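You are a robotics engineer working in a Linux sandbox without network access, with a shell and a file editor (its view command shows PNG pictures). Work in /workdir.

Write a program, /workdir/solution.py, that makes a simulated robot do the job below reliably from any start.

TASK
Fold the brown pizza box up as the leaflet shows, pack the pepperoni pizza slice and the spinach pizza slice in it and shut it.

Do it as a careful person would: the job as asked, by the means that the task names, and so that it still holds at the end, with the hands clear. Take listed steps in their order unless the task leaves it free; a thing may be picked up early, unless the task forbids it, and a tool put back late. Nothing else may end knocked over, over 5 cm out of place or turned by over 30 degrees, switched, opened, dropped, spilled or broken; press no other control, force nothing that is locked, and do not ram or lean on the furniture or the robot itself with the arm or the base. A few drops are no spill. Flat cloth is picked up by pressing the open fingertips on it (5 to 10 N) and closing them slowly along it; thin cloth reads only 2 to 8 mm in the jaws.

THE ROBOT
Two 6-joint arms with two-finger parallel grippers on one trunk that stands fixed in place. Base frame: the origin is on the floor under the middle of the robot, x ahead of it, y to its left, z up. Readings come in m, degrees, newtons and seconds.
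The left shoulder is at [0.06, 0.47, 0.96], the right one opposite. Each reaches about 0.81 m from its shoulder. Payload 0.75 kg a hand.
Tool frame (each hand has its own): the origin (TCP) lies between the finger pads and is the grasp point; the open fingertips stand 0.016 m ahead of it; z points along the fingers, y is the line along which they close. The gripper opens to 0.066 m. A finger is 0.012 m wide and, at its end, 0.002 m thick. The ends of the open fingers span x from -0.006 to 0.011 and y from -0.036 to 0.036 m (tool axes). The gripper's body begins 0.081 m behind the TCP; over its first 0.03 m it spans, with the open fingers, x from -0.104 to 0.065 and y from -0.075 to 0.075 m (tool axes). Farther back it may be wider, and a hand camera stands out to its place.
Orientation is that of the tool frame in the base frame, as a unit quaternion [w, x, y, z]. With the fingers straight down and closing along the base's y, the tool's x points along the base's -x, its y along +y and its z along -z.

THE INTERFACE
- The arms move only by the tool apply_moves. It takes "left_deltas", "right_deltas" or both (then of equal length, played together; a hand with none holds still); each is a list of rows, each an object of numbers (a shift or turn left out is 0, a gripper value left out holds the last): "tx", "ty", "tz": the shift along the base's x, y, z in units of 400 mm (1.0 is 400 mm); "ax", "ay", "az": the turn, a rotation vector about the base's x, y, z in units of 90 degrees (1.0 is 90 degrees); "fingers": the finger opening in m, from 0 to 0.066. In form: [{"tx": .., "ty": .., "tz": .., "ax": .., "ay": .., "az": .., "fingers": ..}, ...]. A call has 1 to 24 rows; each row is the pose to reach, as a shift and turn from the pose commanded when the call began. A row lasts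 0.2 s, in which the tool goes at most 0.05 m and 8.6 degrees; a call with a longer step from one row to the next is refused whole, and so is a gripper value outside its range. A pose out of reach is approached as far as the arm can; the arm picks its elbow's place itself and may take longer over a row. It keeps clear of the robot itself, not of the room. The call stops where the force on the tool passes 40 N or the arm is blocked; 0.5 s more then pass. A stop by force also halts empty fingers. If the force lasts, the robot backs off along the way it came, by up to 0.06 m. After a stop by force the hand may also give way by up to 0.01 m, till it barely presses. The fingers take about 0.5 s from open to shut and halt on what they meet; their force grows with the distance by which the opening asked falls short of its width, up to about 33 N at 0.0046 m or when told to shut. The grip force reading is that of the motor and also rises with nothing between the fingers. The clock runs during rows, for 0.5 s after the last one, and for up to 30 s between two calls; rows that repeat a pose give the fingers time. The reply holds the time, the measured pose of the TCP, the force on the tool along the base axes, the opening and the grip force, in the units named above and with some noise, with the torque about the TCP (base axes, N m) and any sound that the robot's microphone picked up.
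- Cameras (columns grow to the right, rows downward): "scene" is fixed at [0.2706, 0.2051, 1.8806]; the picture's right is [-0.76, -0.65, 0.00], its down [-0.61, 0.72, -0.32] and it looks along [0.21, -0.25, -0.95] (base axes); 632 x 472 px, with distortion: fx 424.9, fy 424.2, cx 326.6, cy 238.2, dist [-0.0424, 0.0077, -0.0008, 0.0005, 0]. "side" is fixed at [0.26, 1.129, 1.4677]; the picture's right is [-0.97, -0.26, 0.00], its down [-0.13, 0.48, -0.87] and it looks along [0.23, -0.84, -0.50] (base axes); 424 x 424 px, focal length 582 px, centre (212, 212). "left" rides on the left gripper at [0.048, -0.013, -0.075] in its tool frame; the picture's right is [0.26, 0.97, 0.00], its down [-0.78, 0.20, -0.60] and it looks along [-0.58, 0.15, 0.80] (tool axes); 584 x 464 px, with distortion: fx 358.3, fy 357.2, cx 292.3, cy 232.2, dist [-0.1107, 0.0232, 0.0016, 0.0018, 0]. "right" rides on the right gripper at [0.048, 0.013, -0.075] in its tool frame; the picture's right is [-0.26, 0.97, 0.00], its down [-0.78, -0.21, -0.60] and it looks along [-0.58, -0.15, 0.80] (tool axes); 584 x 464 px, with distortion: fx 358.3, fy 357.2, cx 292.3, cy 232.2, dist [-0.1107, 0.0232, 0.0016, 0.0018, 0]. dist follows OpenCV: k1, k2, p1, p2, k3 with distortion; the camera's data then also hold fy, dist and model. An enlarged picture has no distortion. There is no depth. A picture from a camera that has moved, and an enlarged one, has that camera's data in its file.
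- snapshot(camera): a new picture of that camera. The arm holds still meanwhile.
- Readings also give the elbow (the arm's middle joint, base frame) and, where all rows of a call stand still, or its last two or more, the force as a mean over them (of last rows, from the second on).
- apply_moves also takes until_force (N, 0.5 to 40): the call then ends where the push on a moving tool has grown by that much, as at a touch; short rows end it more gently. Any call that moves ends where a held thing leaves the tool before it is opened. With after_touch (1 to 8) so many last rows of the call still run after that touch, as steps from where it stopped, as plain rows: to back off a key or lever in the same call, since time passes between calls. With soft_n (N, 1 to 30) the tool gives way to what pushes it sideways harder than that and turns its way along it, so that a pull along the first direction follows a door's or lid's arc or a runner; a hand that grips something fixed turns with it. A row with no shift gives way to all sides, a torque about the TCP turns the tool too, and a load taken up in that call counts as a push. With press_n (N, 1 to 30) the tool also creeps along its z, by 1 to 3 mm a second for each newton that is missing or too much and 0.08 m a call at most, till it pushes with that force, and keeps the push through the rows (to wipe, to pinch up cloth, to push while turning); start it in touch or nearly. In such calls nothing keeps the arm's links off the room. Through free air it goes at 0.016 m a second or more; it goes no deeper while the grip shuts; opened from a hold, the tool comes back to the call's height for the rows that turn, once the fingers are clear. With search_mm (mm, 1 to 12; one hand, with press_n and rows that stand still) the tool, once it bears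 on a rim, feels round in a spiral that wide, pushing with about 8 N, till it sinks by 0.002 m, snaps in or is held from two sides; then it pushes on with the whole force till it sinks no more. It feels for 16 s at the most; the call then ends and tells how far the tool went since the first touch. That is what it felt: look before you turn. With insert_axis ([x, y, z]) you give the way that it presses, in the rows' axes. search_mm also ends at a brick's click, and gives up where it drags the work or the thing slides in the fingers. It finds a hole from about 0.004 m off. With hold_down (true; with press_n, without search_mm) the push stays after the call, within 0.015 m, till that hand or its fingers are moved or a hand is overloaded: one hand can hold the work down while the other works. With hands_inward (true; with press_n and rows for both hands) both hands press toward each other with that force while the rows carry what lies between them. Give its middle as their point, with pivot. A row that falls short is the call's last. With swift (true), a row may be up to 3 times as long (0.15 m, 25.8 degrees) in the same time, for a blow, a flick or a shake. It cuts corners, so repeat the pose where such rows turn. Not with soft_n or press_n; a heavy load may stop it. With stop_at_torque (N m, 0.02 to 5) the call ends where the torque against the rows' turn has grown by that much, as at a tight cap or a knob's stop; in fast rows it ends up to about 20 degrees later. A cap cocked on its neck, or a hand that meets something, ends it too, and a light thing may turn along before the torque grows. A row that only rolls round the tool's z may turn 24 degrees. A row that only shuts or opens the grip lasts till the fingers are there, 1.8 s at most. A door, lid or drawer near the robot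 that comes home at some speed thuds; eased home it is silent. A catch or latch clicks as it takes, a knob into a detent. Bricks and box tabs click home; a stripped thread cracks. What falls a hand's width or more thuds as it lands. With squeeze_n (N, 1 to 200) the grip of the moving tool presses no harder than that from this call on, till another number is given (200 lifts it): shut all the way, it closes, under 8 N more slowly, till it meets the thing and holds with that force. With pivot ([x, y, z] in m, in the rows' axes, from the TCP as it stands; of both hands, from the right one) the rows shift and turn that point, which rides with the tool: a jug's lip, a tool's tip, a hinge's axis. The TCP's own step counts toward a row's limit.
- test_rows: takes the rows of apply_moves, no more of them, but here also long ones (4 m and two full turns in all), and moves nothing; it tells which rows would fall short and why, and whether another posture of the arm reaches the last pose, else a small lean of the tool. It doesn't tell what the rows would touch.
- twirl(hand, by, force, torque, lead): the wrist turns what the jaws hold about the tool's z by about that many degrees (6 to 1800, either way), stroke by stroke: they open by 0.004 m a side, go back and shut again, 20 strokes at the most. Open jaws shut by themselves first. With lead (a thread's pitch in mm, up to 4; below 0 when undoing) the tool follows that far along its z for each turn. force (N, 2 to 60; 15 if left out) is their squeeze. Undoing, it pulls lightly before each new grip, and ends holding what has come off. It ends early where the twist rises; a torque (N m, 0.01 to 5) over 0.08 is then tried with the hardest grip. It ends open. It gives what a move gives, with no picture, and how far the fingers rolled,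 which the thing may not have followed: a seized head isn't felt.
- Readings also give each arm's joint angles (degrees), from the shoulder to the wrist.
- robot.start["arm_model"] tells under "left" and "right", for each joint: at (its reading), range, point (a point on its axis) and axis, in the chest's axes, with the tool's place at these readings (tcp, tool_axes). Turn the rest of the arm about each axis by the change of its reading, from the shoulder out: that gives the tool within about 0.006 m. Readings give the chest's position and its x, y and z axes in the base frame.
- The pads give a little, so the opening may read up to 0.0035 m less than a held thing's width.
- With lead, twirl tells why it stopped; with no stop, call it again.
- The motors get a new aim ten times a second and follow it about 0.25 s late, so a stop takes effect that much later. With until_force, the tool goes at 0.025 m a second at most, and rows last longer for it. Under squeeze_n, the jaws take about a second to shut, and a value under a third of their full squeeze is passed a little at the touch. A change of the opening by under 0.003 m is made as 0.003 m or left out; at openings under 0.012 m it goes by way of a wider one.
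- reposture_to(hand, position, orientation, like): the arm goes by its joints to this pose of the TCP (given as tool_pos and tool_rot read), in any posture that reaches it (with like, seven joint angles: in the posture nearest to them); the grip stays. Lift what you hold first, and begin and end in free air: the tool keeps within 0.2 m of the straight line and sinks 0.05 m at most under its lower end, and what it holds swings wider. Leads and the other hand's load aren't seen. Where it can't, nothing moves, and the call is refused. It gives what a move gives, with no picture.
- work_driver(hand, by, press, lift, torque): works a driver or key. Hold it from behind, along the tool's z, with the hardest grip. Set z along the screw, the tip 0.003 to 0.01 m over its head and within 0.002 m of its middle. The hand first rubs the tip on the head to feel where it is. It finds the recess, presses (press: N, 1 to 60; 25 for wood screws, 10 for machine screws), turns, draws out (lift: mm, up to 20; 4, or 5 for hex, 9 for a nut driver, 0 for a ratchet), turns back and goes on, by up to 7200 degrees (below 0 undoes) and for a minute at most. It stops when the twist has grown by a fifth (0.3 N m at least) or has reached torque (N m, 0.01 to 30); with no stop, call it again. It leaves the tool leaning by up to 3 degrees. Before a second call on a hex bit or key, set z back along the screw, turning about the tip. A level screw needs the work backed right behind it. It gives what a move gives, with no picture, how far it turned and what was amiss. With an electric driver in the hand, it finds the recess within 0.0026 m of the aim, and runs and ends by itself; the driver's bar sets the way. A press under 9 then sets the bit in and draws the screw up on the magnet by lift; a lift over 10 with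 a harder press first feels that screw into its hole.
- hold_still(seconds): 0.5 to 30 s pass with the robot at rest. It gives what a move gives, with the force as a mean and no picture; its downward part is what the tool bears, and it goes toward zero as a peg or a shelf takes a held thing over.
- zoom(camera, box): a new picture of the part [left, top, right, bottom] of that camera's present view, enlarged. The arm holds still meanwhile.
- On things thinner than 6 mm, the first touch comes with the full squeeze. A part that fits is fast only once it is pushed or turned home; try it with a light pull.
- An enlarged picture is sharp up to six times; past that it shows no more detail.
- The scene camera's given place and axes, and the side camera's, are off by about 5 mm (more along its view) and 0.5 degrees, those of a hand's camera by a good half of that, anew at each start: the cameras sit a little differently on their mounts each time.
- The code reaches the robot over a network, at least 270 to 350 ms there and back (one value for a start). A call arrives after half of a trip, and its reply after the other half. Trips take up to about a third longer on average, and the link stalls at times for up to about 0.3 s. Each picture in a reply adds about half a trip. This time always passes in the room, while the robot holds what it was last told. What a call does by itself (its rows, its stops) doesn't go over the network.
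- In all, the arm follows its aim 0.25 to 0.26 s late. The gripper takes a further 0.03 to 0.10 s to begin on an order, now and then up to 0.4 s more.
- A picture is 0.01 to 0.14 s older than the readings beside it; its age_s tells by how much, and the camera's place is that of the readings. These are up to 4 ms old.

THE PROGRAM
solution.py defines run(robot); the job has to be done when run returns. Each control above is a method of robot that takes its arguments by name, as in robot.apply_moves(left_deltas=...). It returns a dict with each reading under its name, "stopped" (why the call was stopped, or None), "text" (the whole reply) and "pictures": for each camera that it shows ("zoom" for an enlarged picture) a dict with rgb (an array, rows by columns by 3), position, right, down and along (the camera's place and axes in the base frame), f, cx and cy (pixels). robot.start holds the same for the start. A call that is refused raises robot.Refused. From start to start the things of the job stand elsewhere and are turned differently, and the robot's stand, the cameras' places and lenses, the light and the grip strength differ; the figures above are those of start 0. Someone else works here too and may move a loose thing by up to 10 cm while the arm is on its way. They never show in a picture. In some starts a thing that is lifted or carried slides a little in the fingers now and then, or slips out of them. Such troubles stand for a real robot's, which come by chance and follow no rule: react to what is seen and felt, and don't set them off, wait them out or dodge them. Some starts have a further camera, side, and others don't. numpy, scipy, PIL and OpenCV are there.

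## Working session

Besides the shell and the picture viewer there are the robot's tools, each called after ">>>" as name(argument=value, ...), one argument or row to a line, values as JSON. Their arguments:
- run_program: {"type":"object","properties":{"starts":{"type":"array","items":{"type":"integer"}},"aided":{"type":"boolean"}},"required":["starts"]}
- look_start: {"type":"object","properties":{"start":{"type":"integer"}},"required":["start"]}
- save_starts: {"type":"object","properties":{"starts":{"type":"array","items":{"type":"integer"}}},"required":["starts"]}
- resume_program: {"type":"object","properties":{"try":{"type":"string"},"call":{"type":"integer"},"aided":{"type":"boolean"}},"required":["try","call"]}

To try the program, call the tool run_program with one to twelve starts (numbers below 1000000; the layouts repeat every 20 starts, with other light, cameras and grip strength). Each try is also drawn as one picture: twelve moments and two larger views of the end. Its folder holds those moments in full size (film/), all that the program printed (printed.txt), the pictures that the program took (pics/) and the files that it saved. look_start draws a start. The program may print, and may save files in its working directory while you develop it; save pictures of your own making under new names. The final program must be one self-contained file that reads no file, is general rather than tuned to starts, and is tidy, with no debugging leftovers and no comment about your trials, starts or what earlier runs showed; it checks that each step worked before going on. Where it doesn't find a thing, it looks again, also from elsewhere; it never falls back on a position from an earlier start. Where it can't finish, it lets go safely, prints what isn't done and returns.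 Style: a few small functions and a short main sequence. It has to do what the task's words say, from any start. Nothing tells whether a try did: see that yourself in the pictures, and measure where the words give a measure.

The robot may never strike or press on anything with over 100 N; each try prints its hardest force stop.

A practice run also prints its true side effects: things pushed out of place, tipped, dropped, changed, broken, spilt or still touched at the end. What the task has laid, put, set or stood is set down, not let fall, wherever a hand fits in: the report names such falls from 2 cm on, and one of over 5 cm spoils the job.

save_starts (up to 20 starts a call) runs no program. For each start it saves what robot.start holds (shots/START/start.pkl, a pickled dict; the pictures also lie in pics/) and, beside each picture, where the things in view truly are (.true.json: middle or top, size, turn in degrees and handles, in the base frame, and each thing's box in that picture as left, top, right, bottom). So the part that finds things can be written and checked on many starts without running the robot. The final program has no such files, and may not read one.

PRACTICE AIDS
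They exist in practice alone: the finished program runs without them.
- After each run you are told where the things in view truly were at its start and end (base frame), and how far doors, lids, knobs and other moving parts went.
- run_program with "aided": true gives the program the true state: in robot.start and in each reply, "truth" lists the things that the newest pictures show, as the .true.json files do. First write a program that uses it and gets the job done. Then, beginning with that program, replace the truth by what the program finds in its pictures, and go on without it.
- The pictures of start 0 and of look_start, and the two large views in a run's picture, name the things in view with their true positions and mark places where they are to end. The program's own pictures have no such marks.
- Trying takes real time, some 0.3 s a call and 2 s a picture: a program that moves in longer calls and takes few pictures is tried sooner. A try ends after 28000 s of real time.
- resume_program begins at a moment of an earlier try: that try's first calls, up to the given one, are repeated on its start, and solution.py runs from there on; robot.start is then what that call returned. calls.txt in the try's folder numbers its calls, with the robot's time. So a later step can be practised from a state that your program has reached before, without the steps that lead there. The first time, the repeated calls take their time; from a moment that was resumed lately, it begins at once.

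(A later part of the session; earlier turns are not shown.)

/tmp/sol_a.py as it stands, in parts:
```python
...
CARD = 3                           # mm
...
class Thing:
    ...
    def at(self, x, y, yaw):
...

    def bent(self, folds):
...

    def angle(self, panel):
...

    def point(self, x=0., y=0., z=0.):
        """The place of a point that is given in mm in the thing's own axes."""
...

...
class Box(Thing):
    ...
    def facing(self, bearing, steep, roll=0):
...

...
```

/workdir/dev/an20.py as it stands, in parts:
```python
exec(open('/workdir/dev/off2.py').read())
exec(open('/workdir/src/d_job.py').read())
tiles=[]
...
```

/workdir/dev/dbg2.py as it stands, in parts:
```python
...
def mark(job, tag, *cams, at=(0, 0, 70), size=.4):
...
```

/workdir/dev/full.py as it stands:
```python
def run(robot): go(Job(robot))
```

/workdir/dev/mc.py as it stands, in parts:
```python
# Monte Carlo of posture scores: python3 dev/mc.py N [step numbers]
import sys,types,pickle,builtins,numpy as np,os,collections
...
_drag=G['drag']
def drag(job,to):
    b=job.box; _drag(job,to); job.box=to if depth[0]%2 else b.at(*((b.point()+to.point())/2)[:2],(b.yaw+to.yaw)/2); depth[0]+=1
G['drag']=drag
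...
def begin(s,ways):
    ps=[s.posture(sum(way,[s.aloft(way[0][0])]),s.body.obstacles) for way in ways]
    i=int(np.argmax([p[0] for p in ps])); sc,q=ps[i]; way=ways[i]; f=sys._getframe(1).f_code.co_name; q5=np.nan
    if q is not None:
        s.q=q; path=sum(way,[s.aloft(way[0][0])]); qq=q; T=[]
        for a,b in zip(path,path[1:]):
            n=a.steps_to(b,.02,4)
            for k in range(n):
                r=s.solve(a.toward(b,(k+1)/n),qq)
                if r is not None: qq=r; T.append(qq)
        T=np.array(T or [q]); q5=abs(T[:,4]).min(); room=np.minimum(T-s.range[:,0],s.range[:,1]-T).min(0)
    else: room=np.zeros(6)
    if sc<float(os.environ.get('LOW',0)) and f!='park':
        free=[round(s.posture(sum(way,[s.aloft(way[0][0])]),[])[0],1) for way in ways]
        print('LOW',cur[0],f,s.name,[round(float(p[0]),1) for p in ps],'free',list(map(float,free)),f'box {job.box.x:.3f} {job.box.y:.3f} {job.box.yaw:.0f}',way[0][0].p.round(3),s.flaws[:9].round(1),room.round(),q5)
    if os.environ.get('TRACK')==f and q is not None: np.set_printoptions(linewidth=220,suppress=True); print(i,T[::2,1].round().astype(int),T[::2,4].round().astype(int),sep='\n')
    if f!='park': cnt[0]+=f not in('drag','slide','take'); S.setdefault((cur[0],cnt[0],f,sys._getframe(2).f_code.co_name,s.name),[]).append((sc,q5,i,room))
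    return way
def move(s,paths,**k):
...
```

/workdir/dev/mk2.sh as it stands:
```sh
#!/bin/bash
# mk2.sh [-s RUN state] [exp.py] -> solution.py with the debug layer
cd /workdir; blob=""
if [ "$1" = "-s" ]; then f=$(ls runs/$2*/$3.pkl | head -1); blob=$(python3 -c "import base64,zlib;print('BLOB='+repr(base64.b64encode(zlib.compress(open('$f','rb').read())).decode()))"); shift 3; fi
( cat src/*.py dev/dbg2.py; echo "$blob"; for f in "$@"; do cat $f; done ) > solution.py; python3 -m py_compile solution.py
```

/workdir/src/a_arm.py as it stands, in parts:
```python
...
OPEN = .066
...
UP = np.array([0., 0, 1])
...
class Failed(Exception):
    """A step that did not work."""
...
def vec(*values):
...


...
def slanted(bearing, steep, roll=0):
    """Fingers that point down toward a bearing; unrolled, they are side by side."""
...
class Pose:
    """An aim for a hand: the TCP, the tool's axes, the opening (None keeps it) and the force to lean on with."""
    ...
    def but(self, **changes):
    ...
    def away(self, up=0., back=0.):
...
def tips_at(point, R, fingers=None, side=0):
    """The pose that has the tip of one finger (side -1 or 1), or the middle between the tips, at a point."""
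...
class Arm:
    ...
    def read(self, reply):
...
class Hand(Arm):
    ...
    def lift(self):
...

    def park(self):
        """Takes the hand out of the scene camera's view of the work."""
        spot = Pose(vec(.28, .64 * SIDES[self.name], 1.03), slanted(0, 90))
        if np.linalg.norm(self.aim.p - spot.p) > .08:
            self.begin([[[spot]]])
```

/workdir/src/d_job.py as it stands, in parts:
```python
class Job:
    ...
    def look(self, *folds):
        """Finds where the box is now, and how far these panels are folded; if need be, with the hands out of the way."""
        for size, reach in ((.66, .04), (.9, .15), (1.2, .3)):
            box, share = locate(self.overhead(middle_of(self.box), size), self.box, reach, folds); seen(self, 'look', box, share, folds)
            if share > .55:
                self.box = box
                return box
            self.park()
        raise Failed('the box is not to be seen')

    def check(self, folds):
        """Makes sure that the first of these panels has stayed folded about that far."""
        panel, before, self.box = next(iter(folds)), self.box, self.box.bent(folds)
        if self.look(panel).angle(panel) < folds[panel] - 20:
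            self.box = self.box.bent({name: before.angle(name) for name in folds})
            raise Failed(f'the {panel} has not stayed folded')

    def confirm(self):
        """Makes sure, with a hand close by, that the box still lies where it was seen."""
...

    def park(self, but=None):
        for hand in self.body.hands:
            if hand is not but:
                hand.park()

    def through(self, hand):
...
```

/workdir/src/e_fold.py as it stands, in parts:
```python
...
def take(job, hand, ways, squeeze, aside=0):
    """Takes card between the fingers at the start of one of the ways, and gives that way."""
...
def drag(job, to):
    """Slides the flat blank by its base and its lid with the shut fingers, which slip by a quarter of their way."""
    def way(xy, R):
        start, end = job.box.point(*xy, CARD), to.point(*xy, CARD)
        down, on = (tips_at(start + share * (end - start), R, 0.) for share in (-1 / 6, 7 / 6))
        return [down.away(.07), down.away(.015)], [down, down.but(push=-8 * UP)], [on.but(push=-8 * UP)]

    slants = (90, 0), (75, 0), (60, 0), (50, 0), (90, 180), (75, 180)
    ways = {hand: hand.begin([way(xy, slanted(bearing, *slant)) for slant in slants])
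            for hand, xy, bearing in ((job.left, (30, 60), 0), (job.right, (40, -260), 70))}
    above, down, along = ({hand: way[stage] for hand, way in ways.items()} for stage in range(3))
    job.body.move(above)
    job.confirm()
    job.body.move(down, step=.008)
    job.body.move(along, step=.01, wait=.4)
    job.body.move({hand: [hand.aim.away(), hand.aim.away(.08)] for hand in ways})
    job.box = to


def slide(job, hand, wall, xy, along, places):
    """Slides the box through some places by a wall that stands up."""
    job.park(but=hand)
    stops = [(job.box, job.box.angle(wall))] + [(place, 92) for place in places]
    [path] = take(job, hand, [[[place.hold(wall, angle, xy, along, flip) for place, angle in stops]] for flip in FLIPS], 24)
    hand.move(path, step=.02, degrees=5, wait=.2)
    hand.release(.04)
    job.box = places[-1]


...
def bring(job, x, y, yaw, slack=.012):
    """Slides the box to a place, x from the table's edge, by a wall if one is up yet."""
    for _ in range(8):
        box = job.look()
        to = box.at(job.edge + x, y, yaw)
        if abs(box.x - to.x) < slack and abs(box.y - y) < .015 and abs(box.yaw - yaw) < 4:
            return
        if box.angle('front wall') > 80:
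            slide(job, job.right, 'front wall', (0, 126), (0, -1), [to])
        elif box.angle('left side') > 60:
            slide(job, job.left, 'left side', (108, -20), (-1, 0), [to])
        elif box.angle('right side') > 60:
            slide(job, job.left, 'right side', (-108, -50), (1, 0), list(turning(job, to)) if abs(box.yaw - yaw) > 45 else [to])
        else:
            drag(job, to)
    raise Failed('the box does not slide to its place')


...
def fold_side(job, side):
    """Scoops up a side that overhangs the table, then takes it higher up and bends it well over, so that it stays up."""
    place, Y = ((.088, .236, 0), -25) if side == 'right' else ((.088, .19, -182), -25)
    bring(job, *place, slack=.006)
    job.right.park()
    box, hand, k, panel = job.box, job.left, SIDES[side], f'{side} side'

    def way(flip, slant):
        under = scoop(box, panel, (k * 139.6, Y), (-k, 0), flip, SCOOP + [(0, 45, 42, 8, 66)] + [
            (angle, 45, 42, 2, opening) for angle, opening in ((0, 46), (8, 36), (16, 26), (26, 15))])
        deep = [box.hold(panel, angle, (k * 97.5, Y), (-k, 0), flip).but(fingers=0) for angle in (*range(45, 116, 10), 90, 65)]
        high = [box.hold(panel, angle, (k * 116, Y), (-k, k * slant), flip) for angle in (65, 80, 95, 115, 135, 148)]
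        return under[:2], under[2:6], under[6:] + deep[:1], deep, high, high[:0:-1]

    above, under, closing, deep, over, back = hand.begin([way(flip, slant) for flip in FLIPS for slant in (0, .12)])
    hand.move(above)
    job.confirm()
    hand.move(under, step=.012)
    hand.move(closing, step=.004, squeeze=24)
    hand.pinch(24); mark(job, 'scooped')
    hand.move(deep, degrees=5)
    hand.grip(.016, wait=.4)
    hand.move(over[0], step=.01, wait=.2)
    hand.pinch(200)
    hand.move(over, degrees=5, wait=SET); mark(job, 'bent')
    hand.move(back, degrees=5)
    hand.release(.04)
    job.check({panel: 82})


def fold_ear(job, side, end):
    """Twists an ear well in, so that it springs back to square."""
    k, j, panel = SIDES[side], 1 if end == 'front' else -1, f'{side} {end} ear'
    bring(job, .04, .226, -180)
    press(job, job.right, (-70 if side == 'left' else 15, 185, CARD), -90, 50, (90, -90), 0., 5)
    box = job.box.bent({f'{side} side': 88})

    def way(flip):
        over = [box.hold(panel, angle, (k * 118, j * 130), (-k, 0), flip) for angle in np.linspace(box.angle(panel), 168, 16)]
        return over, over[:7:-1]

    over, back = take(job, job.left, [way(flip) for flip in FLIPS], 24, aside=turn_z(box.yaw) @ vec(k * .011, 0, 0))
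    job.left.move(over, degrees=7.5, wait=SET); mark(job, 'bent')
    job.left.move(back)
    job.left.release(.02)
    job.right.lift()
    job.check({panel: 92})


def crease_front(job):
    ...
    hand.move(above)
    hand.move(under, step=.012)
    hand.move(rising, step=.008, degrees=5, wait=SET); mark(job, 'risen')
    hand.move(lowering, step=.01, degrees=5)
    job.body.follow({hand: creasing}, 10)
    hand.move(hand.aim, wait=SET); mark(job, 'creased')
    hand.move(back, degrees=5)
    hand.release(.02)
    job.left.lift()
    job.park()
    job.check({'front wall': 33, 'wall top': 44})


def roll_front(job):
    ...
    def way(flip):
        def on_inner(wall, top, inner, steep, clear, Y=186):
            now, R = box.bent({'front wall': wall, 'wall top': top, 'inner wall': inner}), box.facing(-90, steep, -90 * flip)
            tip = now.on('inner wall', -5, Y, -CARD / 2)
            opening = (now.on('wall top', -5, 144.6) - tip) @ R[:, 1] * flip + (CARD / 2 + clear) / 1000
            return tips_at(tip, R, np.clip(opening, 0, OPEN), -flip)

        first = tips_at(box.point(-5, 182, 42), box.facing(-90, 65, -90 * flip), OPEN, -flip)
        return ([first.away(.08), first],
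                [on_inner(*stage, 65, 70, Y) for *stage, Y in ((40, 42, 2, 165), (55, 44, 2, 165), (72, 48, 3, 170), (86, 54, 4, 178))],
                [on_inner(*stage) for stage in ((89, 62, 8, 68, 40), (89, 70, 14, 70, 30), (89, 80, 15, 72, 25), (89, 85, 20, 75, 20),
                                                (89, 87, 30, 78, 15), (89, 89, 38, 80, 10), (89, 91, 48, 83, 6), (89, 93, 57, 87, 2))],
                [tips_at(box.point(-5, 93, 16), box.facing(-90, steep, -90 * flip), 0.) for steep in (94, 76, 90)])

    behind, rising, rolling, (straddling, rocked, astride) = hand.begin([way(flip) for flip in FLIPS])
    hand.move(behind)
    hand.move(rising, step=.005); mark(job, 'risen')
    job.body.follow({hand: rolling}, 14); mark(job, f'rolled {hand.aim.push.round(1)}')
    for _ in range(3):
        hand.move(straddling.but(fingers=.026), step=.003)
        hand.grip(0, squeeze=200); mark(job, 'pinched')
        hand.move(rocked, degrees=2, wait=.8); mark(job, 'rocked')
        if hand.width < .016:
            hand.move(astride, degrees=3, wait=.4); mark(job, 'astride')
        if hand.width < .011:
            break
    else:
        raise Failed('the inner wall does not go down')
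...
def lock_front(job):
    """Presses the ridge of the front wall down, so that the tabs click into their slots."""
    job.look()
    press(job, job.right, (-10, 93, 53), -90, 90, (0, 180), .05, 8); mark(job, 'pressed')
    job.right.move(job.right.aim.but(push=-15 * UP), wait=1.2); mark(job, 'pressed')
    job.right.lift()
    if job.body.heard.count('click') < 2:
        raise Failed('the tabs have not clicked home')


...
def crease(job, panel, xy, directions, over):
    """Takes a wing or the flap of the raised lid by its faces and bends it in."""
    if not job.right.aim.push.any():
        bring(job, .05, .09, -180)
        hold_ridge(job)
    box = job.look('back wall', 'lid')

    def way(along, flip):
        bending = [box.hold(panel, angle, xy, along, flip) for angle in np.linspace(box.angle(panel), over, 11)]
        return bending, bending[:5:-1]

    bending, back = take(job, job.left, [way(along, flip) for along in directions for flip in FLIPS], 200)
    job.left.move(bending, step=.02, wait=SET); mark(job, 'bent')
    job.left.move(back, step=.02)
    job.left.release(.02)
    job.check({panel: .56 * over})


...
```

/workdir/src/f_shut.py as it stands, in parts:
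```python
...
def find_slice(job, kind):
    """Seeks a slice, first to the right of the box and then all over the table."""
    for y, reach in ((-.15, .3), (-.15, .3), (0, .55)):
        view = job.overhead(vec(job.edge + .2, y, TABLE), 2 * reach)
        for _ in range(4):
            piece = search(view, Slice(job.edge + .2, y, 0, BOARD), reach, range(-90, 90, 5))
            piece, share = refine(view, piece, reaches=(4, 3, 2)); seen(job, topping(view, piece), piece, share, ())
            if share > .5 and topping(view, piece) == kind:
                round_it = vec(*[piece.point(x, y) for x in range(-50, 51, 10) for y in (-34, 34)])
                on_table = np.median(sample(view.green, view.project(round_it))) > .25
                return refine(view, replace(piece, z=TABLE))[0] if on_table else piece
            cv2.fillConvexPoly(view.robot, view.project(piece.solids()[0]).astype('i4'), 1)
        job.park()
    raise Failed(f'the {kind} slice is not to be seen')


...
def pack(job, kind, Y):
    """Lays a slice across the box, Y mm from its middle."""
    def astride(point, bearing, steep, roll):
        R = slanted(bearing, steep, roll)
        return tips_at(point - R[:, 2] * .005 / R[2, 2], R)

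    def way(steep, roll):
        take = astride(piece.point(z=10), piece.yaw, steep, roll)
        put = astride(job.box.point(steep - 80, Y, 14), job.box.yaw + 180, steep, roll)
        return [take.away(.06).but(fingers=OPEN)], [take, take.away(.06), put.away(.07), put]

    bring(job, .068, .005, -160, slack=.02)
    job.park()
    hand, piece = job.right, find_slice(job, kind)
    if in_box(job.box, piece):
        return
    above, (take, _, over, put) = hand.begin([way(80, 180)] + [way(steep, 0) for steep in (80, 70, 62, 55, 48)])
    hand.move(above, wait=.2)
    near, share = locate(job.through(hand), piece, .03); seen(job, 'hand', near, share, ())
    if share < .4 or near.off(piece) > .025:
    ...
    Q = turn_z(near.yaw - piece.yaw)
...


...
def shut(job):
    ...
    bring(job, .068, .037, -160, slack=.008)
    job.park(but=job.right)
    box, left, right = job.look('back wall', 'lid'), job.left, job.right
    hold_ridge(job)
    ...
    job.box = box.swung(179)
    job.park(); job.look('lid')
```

```bash
cd /workdir && python3 - <<'E'
s=open('src/e_fold.py').read()
s=s.replace("[tips_at(box.point(-5, 93, 16), box.facing(-90, steep, -90 * flip), 0.) for steep in (94, 76, 90)]","[tips_at(box.point(-5, 93, z), box.facing(-90, steep, -90 * flip), 0.) for z, steep in ((17, 95), (24, 74), (20, 90))]")
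s=s.replace("    for _ in range(3):\n        hand.move(straddling","    for _ in range(4):\n        hand.move(straddling")
s=s.replace("(-10, 93, 53), -90, 90, (0, 180), .05, 8); mark(job, 'pressed')","(-10, 90, 53), -90, 90, (0, 180), .05, 8)").replace("push=-15 * UP), wait=1.2)","push=-17 * UP), wait=1.6)")
s=s.replace("""    for _ in range(8):
        box = job.look()
""","""    for _ in range(6):
        job.park()
        box = job.look()
""").replace("""    job.park(but=hand)
    stops =""","""    stops =""").replace("""    bring(job, *place, slack=.006)
    job.right.park()
""","""    bring(job, *place, slack=.006)
""").replace("job.look('back wall', 'lid')","job.look()").replace("""    job.right.lift()
    job.left.park()
""","""    job.right.lift()
""").replace("""    job.left.lift()
    job.left.park()
    job.check({'front wall': 90, 'wall top': 88, 'inner wall': 92,""","""    job.left.lift()
    job.park()
    job.check({'front wall': 90, 'wall top': 90, 'inner wall': 90,""")
open('src/e_fold.py','w').write(s)
s=open('src/d_job.py').read()
s=s.replace('''        """Finds where the box is now, and how far these panels are folded; if need be, with the hands out of the way."""
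''','''        """Finds where the box is now, and how far these panels and a raised lid are folded; if need be, from afar."""
        if self.box.angle('back wall') > 20:
            folds = list(dict.fromkeys([*folds, 'back wall', 'lid']))
''').replace('''            raise Failed(f'the {panel} has not stayed folded')
''','''            raise Failed(f'the {panel} has not stayed folded')
        self.box = self.box.bent(folds)
''').replace('''    def park(self, but=None):
        for hand in self.body.hands:
            if hand is not but:
                hand.park()
''','''    def park(self):
        for hand in self.body.hands:
            hand.park()
''')
open('src/d_job.py','w').write(s)
s=open('src/f_shut.py').read()
s=s.replace("""    job.park(but=job.right)
    box, left, right = job.look('back wall', 'lid'), job.left, job.right""","""    box, left, right = job.box, job.left, job.right""").replace("job.park(); job.look('lid')","job.park(); job.look()")
s=s.replace("""    bring(job, .068, .005, -160, slack=.02)
    job.park()
""","""    bring(job, .068, .005, -160)
""")
s=s.replace("""        return [take.away(.06).but(fingers=OPEN)], [take,""","""        return [Pose(take.p + take.R @ vec(.025, 0, -.085), take.R, OPEN)], [take,""")
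open('src/f_shut.py','w').write(s)
s=open('dev/mc.py').read()
s=s.replace("    b=job.box; _drag(job,to); job.box=to if depth[0]%2 else b.at(*((b.point()+to.point())/2)[:2],(b.yaw+to.yaw)/2); depth[0]+=1","    _drag(job,to)")
s=s.replace("f=sys._getframe(1).f_code.co_name;","f=sys._getframe(1).f_code.co_name.replace('<dictcomp>','drag');")
open('dev/mc.py','w').write(s)
E
grep -n "park(but" src/*.py; (LOW=.3 python3 dev/mc.py 40 0 > /tmp/a.txt &  LOW=.3 python3 dev/mc.py 12 7 13 14 > /tmp/b.txt; wait); cat /tmp/a.txt /tmp/b.txt | cut -c1-200; dev/mk2.sh dev/full.py
```

```text
LOW 0 drag right [-inf, -inf, -inf, -inf, -inf, -inf] free [-inf, -inf, -inf, -inf, -inf, -inf] box 0.547 0.226 5 [ 0.632 -0.03   0.829] [-0.3 -0.5 -0.3 -2.2  0.6  1.6 -2.4 -1.  -1.2] [0. 0. 0. 0. 0. 
0 0 drag drag left score min 1.2 med 1.9 none 0 q5 min 21 med 26 {0: 7, 1: 31, 3: 2} [140  12  46  30  52  20]
0 0 drag drag right score min -inf med 1.9 none 1 q5 min 19 med 30 {2: 23, 1: 15, 0: 1, 3: 1} [0 0 0 0 0 0]
0 1 fold_side <module> left score min 0.5 med 0.7 none 0 q5 min 13 med 23 {0: 33, 1: 7} [108   2  43  63   8  99]
LOW 14 pack right [-inf, -inf, -inf, -inf, -inf, 0.3] free [-inf, -inf, -inf, -inf, -inf, 0.4] box 0.422 0.000 -157 [ 0.653 -0.215  0.815] [ 0.3  0.5 -0.1  3.  -1.1  0.7  4.5  0.5 -1.5] [119.   1.  36
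7 1 press hold_base left score min 1.9 med 1.9 none 0 q5 min 35 med 39 {0: 12} [136  28  80 146  66  61]
7 2 roll_front <module> right score min 0.5 med 1.6 none 0 q5 min 20 med 28 {1: 12} [119   2  30 131  41 107]
13 0 take slide right score min 1.9 med 1.9 none 0 q5 min 65 med 70 {0: 12} [120   8  33 169  32 118]
13 1 pack <module> right score min 1.3 med 1.9 none 0 q5 min 20 med 29 {2: 10, 3: 1, 1: 1} [112   6  37 126  50  71]
14 1 pack <module> right score min 0.3 med 1.9 none 0 q5 min 15 med 34 {5: 3, 3: 5, 2: 4} [117   1  36 107  58  81]
```

```bash
cd /workdir && python3 - <<'E'
s=open('src/e_fold.py').read()
s=s.replace("""    def way(xy, R):
        start, end = job.box.point(*xy, CARD), to.point(*xy, CARD)
""","""    def way(Y, R):
        X = np.clip(1000 * (job.edge + .12 - job.box.point(0, Y)[0]), -10, 40)
        start, end = job.box.point(X, Y, CARD), to.point(X, Y, CARD)
""").replace("[way(xy, slanted(bearing, *slant)) for slant in slants])\n            for hand, xy, bearing in ((job.left, (30, 60), 0), (job.right, (40, -260), 70))}","[way(Y, slanted(bearing, *slant)) for slant in slants])\n            for hand, Y, bearing in ((job.left, 60, 0), (job.right, -260, 65))}").replace("((17, 95), (24, 74)","((17, 93), (24, 73)")
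open('src/e_fold.py','w').write(s)
E
LOW=.3 python3 dev/mc.py 40 0 | cut -c1-200; dev/mk2.sh dev/full.py
```

```text
0 0 drag drag left score min 1.3 med 1.9 none 0 q5 min 20 med 39 {0: 32, 1: 7, 3: 1} [139  16  39  35  47  62]
0 0 drag drag right score min 0.5 med 1.9 none 0 q5 min 18 med 42 {1: 28, 2: 12} [124   2  37 129  54 110]
0 1 fold_side <module> left score min 0.5 med 0.7 none 0 q5 min 13 med 23 {0: 33, 1: 7} [108   2  43  63   8  99]
```

>>> run_program(
  starts=[3,4,9,16,19],
  aided=true,
)

```text
start 3: the program ran to its end; ended at 1242 s after 589 calls; force stops 0; side effects: none; picture: runs/076_start3/film.png
truly, at the start (base frame, m): brown pizza box middle [0.549, 0.26, 0.741], turned 167.0 degrees; pepperoni pizza slice middle [0.574, -0.25, 0.763], turned -71.0 degrees; brown pizza box inside top [0.548, 0.259, 0.743], turned 167.0 degrees; spinach pizza slice middle [0.705, -0.212, 0.763], turned -78.0 degrees; brown pizza box right side middle [0.436, 0.287, 0.741], turned to 0.0 degrees (shut 90.0, open 0.0); brown pizza box right back ear middle [0.409, 0.17, 0.741], turned to 0.0 degrees (shut 90.0, open 0.0); brown pizza box right front ear middle [0.465, 0.406, 0.741], turned to -0.0 degrees (shut 90.0, open 0.0); brown pizza box back wall middle [0.521, 0.143, 0.741], turned to -0.0 degrees (shut 90.0, open 0.0); brown pizza box right lid wing middle [0.391, 0.052, 0.741], turned to 0.0 degrees (shut 90.0, open 0.0); brown pizza box front wall middle [0.577, 0.378, 0.741], turned to -0.0 degrees (shut 90.0, open 0.0); brown pizza box wall top middle [0.583, 0.404, 0.741], turned to -0.0 degrees (shut 90.0, open 0.0); brown pizza box lid middle [0.494, 0.03, 0.741], turned to 0.0 degrees (shut 90.0, open 0.0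); brown pizza box inner wall middle [0.589, 0.431, 0.741], turned to 0.0 degrees (shut 90.0, open 0.0); brown pizza box left side middle [0.661, 0.234, 0.741], turned to 0.0 degrees (shut 90.0, open 0.0); brown pizza box left back ear middle [0.633, 0.117, 0.741], turned to 0.0 degrees (shut 90.0, open 0.0); brown pizza box left front ear middle [0.689, 0.353, 0.741], turned to -0.0 degrees (shut 90.0, open 0.0)
truly, at the end (base frame, m): brown pizza box middle [0.43, 0.032, 0.741], turned 21.0 degrees; pepperoni pizza slice middle [0.425, 0.081, 0.754], turned -69.0 degrees; brown pizza box inside top [0.429, 0.034, 0.743], turned 21.0 degrees; spinach pizza slice middle [0.467, 0.021, 0.754], turned -69.0 degrees
truly, parts that move: brown pizza box right side turns from 90 (shut) to 0 (open) degrees: 0 at the start, 0 to 140.5 on the way, 89.1 at the end; brown pizza box right back ear turns from 90 (shut) to 0 (open) degrees: 0 at the start, -12.4 to 158.4 on the way, 90 at the end; brown pizza box right front ear turns from 90 (shut) to 0 (open) degrees: -0 at the start, -12.4 to 158.1 on the way, 89.6 at the end; brown pizza box back wall turns from 90 (shut) to 0 (open) degrees: -0 at the start, -0.9 to 90.5 on the way, 90.5 at the end; brown pizza box right lid wing turns from 90 (shut) to 0 (open) degrees: 0 at the start, 0 to 112.9 on the way, 87.6 at the end; brown pizza box front wall turns from 90 (shut) to 0 (open) degrees: -0 at the start, -1.9 to 90.6 on the way, 89.4 at the end; brown pizza box wall top turns from 90 (shut) to 0 (open) degrees: -0 at the start, -0.2 to 97.3 on the way, 87 at the end; brown pizza box lid turns from 90 (shut) to 0 (open) degrees: 0 at the start, -1.1 to 89.6 on the way, 89.6 at the end

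start 4: the program ran to its end; ended at 548 s after 265 calls; force stops 0; side effects: none; picture: runs/076_start4/film.png
truly, at the start (base frame, m): brown pizza box middle [0.495, 0.246, 0.741], turned 156.0 degrees; pepperoni pizza slice middle [0.515, -0.286, 0.763], turned -72.0 degrees; brown pizza box inside top [0.495, 0.244, 0.743], turned 156.0 degrees; spinach pizza slice middle [0.646, -0.25, 0.763], turned -79.0 degrees; brown pizza box right lid wing middle [0.302, 0.069, 0.741], turned to 0.0 degrees (shut 90.0, open 0.0); brown pizza box right back ear middle [0.341, 0.182, 0.741], turned to 0.0 degrees (shut 90.0, open 0.0); brown pizza box lid middle [0.401, 0.029, 0.741], turned to 0.0 degrees (shut 90.0, open 0.0); brown pizza box back wall middle [0.447, 0.135, 0.741], turned to -0.0 degrees (shut 90.0, open 0.0); brown pizza box lid flap middle [0.356, -0.073, 0.741], turned to 0.0 degrees (shut 90.0, open 0.0); brown pizza box right side middle [0.389, 0.292, 0.741], turned to 0.0 degrees (shut 90.0, open 0.0); brown pizza box left lid wing middle [0.496, -0.016, 0.741], turned to 0.0 degrees (shut 90.0, open 0.0); brown pizza box left back ear middle [0.553, 0.089, 0.741], turned to 0.0 degrees (shut 90.0, open 0.0)
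truly, at the end (base frame, m): brown pizza box middle [0.383, 0.232, 0.741], turned 1.0 degrees; pepperoni pizza slice middle [0.515, -0.286, 0.763], turned -72.0 degrees; brown pizza box inside top [0.383, 0.234, 0.743], turned 1.0 degrees; spinach pizza slice middle [0.646, -0.25, 0.763], turned -79.0 degrees; brown pizza box right front ear middle [0.449, 0.138, 0.769], turned to 87.1 degrees (shut 90.0, open 0.0); brown pizza box inner wall middle [0.385, 0.057, 0.742], turned to 0.1 degrees (shut 90.0, open 0.0); brown pizza box wall top middle [0.384, 0.084, 0.742], turned to -0.1 degrees (shut 90.0, open 0.0); brown pizza box front wall middle [0.384, 0.111, 0.742], turned to 0.0 degrees (shut 90.0, open 0.0); brown pizza box right side middle [0.477, 0.233, 0.765], turned to 82.6 degrees (shut 90.0, open 0.0); brown pizza box left front ear middle [0.318, 0.137, 0.769], turned to 87.6 degrees (shut 90.0, open 0.0); brown pizza box left side middle [0.288, 0.231, 0.765], turned to 82.4 degrees (shut 90.0, open 0.0); brown pizza box right back ear middle [0.476, 0.354, 0.765], turned to -1.0 degrees (shut 90.0, open 0.0); brown pizza box left back ear middle [0.313, 0.325, 0.769], turned to 89.8 degrees (shut 90.0, open 0.0); brown pizza box back wall middle [0.381, 0.353, 0.741], turned to 0.0 degrees (shut 90.0, open 0.0); brown pizza box lid middle [0.38, 0.468, 0.741], turned to -0.0 degrees (shut 90.0, open 0.0); brown pizza box right lid wing middle [0.485, 0.473, 0.742], turned to 0.8 degrees (shut 90.0, open 0.0)
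truly, parts that move: brown pizza box right lid wing turns from 90 (shut) to 0 (open) degrees: 0 at the start, 0 to 0.9 on the way, 0.8 at the end; brown pizza box right back ear turns from 90 (shut) to 0 (open) degrees: 0 at the start, -13.2 to 0.1 on the way, -1 at the end; brown pizza box lid turns from 90 (shut) to 0 (open) degrees: 0 at the start, -1.1 to 0.2 on the way, -0 at the end; brown pizza box back wall turns from 90 (shut) to 0 (open) degrees: -0 at the start, -1.8 to 0.7 on the way, 0 at the end; brown pizza box lid flap turns from 90 (shut) to 0 (open) degrees: 0 at the start, 0 to 0.3 on the way, 0.3 at the end; brown pizza box right side turns from 90 (shut) to 0 (open) degrees: 0 at the start, 0 to 140.9 on the way, 82.6 at the end; brown pizza box left lid wing turns from 90 (shut) to 0 (open) degrees: 0 at the start, 0 to 0.5 on the way, 0.4 at the end; brown pizza box left back ear turns from 90 (shut) to 0 (open) degrees: 0 at the start, -12.3 to 153.2 on the way, 89.8 at the end

start 9: the program ran to its end; ended at 386 s after 183 calls; force stops 0; side effects: none; picture: runs/076_start9/film.png
truly, at the start (base frame, m): brown pizza box middle [0.478, 0.203, 0.741], turned -174.0 degrees; pepperoni pizza slice middle [0.599, -0.297, 0.763], turned -76.0 degrees; brown pizza box inside top [0.478, 0.201, 0.743], turned -174.0 degrees; spinach pizza slice middle [0.732, -0.271, 0.763], turned -83.0 degrees; brown pizza box right side middle [0.362, 0.191, 0.741], turned to 0.0 degrees (shut 90.0, open 0.0); brown pizza box right front ear middle [0.35, 0.313, 0.741], turned to -0.0 degrees (shut 90.0, open 0.0); brown pizza box right back ear middle [0.375, 0.071, 0.741], turned to 0.0 degrees (shut 90.0, open 0.0);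 brown pizza box front wall middle [0.465, 0.323, 0.741], turned to -0.0 degrees (shut 90.0, open 0.0); brown pizza box back wall middle [0.49, 0.083, 0.741], turned to -0.0 degrees (shut 90.0, open 0.0); brown pizza box wall top middle [0.462, 0.35, 0.741], turned to -0.0 degrees (shut 90.0, open 0.0); brown pizza box inner wall middle [0.46, 0.377, 0.741], turned to 0.0 degrees (shut 90.0, open 0.0); brown pizza box left side middle [0.593, 0.215, 0.741], turned to 0.0 degrees (shut 90.0, open 0.0); brown pizza box right lid wing middle [0.397, -0.046, 0.741], turned to 0.0 degrees (shut 90.0, open 0.0); brown pizza box left front ear middle [0.58, 0.337, 0.741], turned to -0.0 degrees (shut 90.0, open 0.0); brown pizza box left back ear middle [0.605, 0.095, 0.741], turned to 0.0 degrees (shut 90.0, open 0.0); brown pizza box lid middle [0.502, -0.032, 0.741], turned to 0.0 degrees (shut 90.0, open 0.0)
truly, at the end (base frame, m): brown pizza box middle [0.386, 0.23, 0.742], turned 1.0 degrees; pepperoni pizza slice middle [0.599, -0.297, 0.763], turned -76.0 degrees; brown pizza box inside top [0.386, 0.231, 0.743], turned 1.0 degrees; spinach pizza slice middle [0.732, -0.271, 0.763], turned -83.0 degrees; brown pizza box left front ear middle [0.322, 0.135, 0.769], turned to 88.5 degrees (shut 90.0, open 0.0); brown pizza box right front ear middle [0.483, 0.109, 0.765], turned to -0.9 degrees (shut 90.0, open 0.0); brown pizza box front wall middle [0.388, 0.109, 0.742], turned to 0.0 degrees (shut 90.0, open 0.0); brown pizza box inner wall middle [0.389, 0.055, 0.741], turned to 0.1 degrees (shut 90.0, open 0.0); brown pizza box wall top middle [0.388, 0.082, 0.742], turned to -0.1 degrees (shut 90.0, open 0.0); brown pizza box left side middle [0.291, 0.228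, 0.765], turned to 82.9 degrees (shut 90.0, open 0.0); brown pizza box right side middle [0.481, 0.231, 0.765], turned to 81.8 degrees (shut 90.0, open 0.0); brown pizza box left back ear middle [0.288, 0.348, 0.765], turned to -1.9 degrees (shut 90.0, open 0.0); brown pizza box back wall middle [0.384, 0.35, 0.742], turned to -0.0 degrees (shut 90.0, open 0.0); brown pizza box right back ear middle [0.479, 0.352, 0.765], turned to -1.0 degrees (shut 90.0, open 0.0); brown pizza box lid middle [0.382, 0.466, 0.741], turned to 0.0 degrees (shut 90.0, open 0.0); brown pizza box left lid wing middle [0.276, 0.467, 0.742], turned to 0.4 degrees (shut 90.0, open 0.0)
truly, parts that move: brown pizza box right side turns from 90 (shut) to 0 (open) degrees: 0 at the start, 0 to 141 on the way, 81.8 at the end; brown pizza box right front ear turns from 90 (shut) to 0 (open) degrees: -0 at the start, -13.4 to 0.1 on the way, -0.9 at the end; brown pizza box right back ear turns from 90 (shut) to 0 (open) degrees: 0 at the start, -13.4 to 0 on the way, -1 at the end; brown pizza box front wall turns from 90 (shut) to 0 (open) degrees: -0 at the start, -0.5 to 0.2 on the way, 0 at the end; brown pizza box back wall turns from 90 (shut) to 0 (open) degrees: -0 at the start, -1.3 to 0.3 on the way, -0 at the end; brown pizza box wall top turns from 90 (shut) to 0 (open) degrees: -0 at the start, -0.1 to -0 on the way, -0.1 at the end; brown pizza box inner wall turns from 90 (shut) to 0 (open) degrees: 0 at the start, 0 to 0.3 on the way, 0.1 at the end; brown pizza box left side turns from 90 (shut) to 0 (open) degrees: 0 at the start, 0 to 141.6 on the way, 82.9 at the end

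start 16: the program ran to its end; ended at 1254 s after 602 calls; force stops 0; side effects: none; picture: runs/076_start16/film.png
truly, at the start (base frame, m): brown pizza box middle [0.515, 0.257, 0.741], turned 152.0 degrees; pepperoni pizza slice middle [0.454, -0.224, 0.763], turned -106.0 degrees; brown pizza box inside top [0.514, 0.255, 0.743], turned 152.0 degrees; spinach pizza slice middle [0.583, -0.268, 0.763], turned -113.0 degrees; brown pizza box right side middle [0.413, 0.312, 0.741], turned to 0.0 degrees (shut 90.0, open 0.0); brown pizza box right front ear middle [0.472, 0.419, 0.741], turned to -0.0 degrees (shut 90.0, open 0.0); brown pizza box right back ear middle [0.356, 0.206, 0.741], turned to 0.0 degrees (shut 90.0, open 0.0); brown pizza box front wall middle [0.572, 0.363, 0.741], turned to -0.0 degrees (shut 90.0, open 0.0); brown pizza box back wall middle [0.458, 0.15, 0.741], turned to -0.0 degrees (shut 90.0, open 0.0); brown pizza box wall top middle [0.585, 0.387, 0.741], turned to -0.0 degrees (shut 90.0, open 0.0); brown pizza box inner wall middle [0.598, 0.411, 0.741], turned to 0.0 degrees (shut 90.0, open 0.0); brown pizza box left side middle [0.617, 0.202, 0.741], turned to 0.0 degrees (shut 90.0, open 0.0); brown pizza box left front ear middle [0.675, 0.309, 0.741], turned to -0.0 degrees (shut 90.0, open 0.0); brown pizza box left back ear middle [0.56, 0.096, 0.741], turned to 0.0 degrees (shut 90.0, open 0.0); brown pizza box right lid wing middle [0.308, 0.096, 0.741], turned to 0.0 degrees (shut 90.0, open 0.0); brown pizza box lid middle [0.403, 0.049, 0.741], turned to 0.0 degrees (shut 90.0, open 0.0)
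truly, at the end (base frame, m): brown pizza box middle [0.423, 0.032, 0.741], turned 20.0 degrees; pepperoni pizza slice middle [0.42, 0.092, 0.754], turned -70.0 degrees; brown pizza box inside top [0.423, 0.033, 0.743], turned 20.0 degrees; spinach pizza slice middle [0.427, 0.019, 0.754], turned -71.0 degrees; brown pizza box lid flap middle [0.319, 0.324, 0.841], turned to 68.8 degrees (shut 90.0, open 0.0)
truly, parts that move: brown pizza box right side turns from 90 (shut) to 0 (open) degrees: 0 at the start, 0 to 140.9 on the way, 89.1 at the end; brown pizza box right front ear turns from 90 (shut) to 0 (open) degrees: -0 at the start, -13.3 to 158.6 on the way, 89.6 at the end; brown pizza box right back ear turns from 90 (shut) to 0 (open) degrees: 0 at the start, -13.2 to 156.1 on the way, 89.9 at the end; brown pizza box front wall turns from 90 (shut) to 0 (open) degrees: -0 at the start, -1.7 to 91.2 on the way, 89.4 at the end; brown pizza box back wall turns from 90 (shut) to 0 (open) degrees: -0 at the start, -1.7 to 86.7 on the way, 5.6 at the end; brown pizza box wall top turns from 90 (shut) to 0 (open) degrees: -0 at the start, -0.1 to 98.1 on the way, 85.7 at the end; brown pizza box inner wall turns from 90 (shut) to 0 (open) degrees: 0 at the start, 0 to 107.5 on the way, 93.4 at the end; brown pizza box left side turns from 90 (shut) to 0 (open) degrees: 0 at the start, 0 to 142.6 on the way, 89.1 at the end

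start 19: the program ran to its end; ended at 1152 s after 560 calls; force stops 0; side effects: none; picture: runs/076_start19/film.png
truly, at the start (base frame, m): brown pizza box middle [0.475, 0.14, 0.741], turned 178.0 degrees; pepperoni pizza slice middle [0.524, -0.323, 0.763], turned -61.0 degrees; brown pizza box inside top [0.475, 0.138, 0.743], turned 178.0 degrees; spinach pizza slice middle [0.645, -0.263, 0.763], turned -68.0 degrees; brown pizza box right side middle [0.359, 0.143, 0.741], turned to 0.0 degrees (shut 90.0, open 0.0); brown pizza box right back ear middle [0.356, 0.023, 0.741], turned to 0.0 degrees (shut 90.0, open 0.0); brown pizza box right front ear middle [0.363, 0.266, 0.741], turned to -0.0 degrees (shut 90.0, open 0.0); brown pizza box back wall middle [0.471, 0.019, 0.741], turned to -0.0 degrees (shut 90.0, open 0.0); brown pizza box right lid wing middle [0.362, -0.096, 0.741], turned to 0.0 degrees (shut 90.0, open 0.0); brown pizza box front wall middle [0.479, 0.261, 0.741], turned to -0.0 degrees (shut 90.0, open 0.0); brown pizza box wall top middle [0.479, 0.288, 0.741], turned to -0.0 degrees (shut 90.0, open 0.0); brown pizza box lid middle [0.468, -0.096, 0.741], turned to 0.0 degrees (shut 90.0, open 0.0); brown pizza box inner wall middle [0.48, 0.315, 0.741], turned to 0.0 degrees (shut 90.0, open 0.0)
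truly, at the end (base frame, m): brown pizza box middle [0.431, 0.031, 0.741], turned 21.0 degrees; pepperoni pizza slice middle [0.411, 0.07, 0.754], turned -69.0 degrees; brown pizza box inside top [0.43, 0.033, 0.743], turned 21.0 degrees; spinach pizza slice middle [0.443, 0.006, 0.754], turned -68.0 degrees
truly, parts that move: brown pizza box right side turns from 90 (shut) to 0 (open) degrees: 0 at the start, 0 to 139.8 on the way, 89.2 at the end; brown pizza box right back ear turns from 90 (shut) to 0 (open) degrees: 0 at the start, -11 to 156.8 on the way, 89.8 at the end; brown pizza box right front ear turns from 90 (shut) to 0 (open) degrees: -0 at the start, -11 to 158 on the way, 89.6 at the end; brown pizza box back wall turns from 90 (shut) to 0 (open) degrees: -0 at the start, -1.2 to 90.5 on the way, 90.3 at the end; brown pizza box right lid wing turns from 90 (shut) to 0 (open) degrees: 0 at the start, 0 to 111.8 on the way, 87.7 at the end; brown pizza box front wall turns from 90 (shut) to 0 (open) degrees: -0 at the start, -1.8 to 91.5 on the way, 89.4 at the end; brown pizza box wall top turns from 90 (shut) to 0 (open) degrees: -0 at the start, -0.1 to 97.1 on the way, 86.1 at the end; brown pizza box lid turns from 90 (shut) to 0 (open) degrees: 0 at the start, -1.1 to 90.6 on the way, 90.6 at the end
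```

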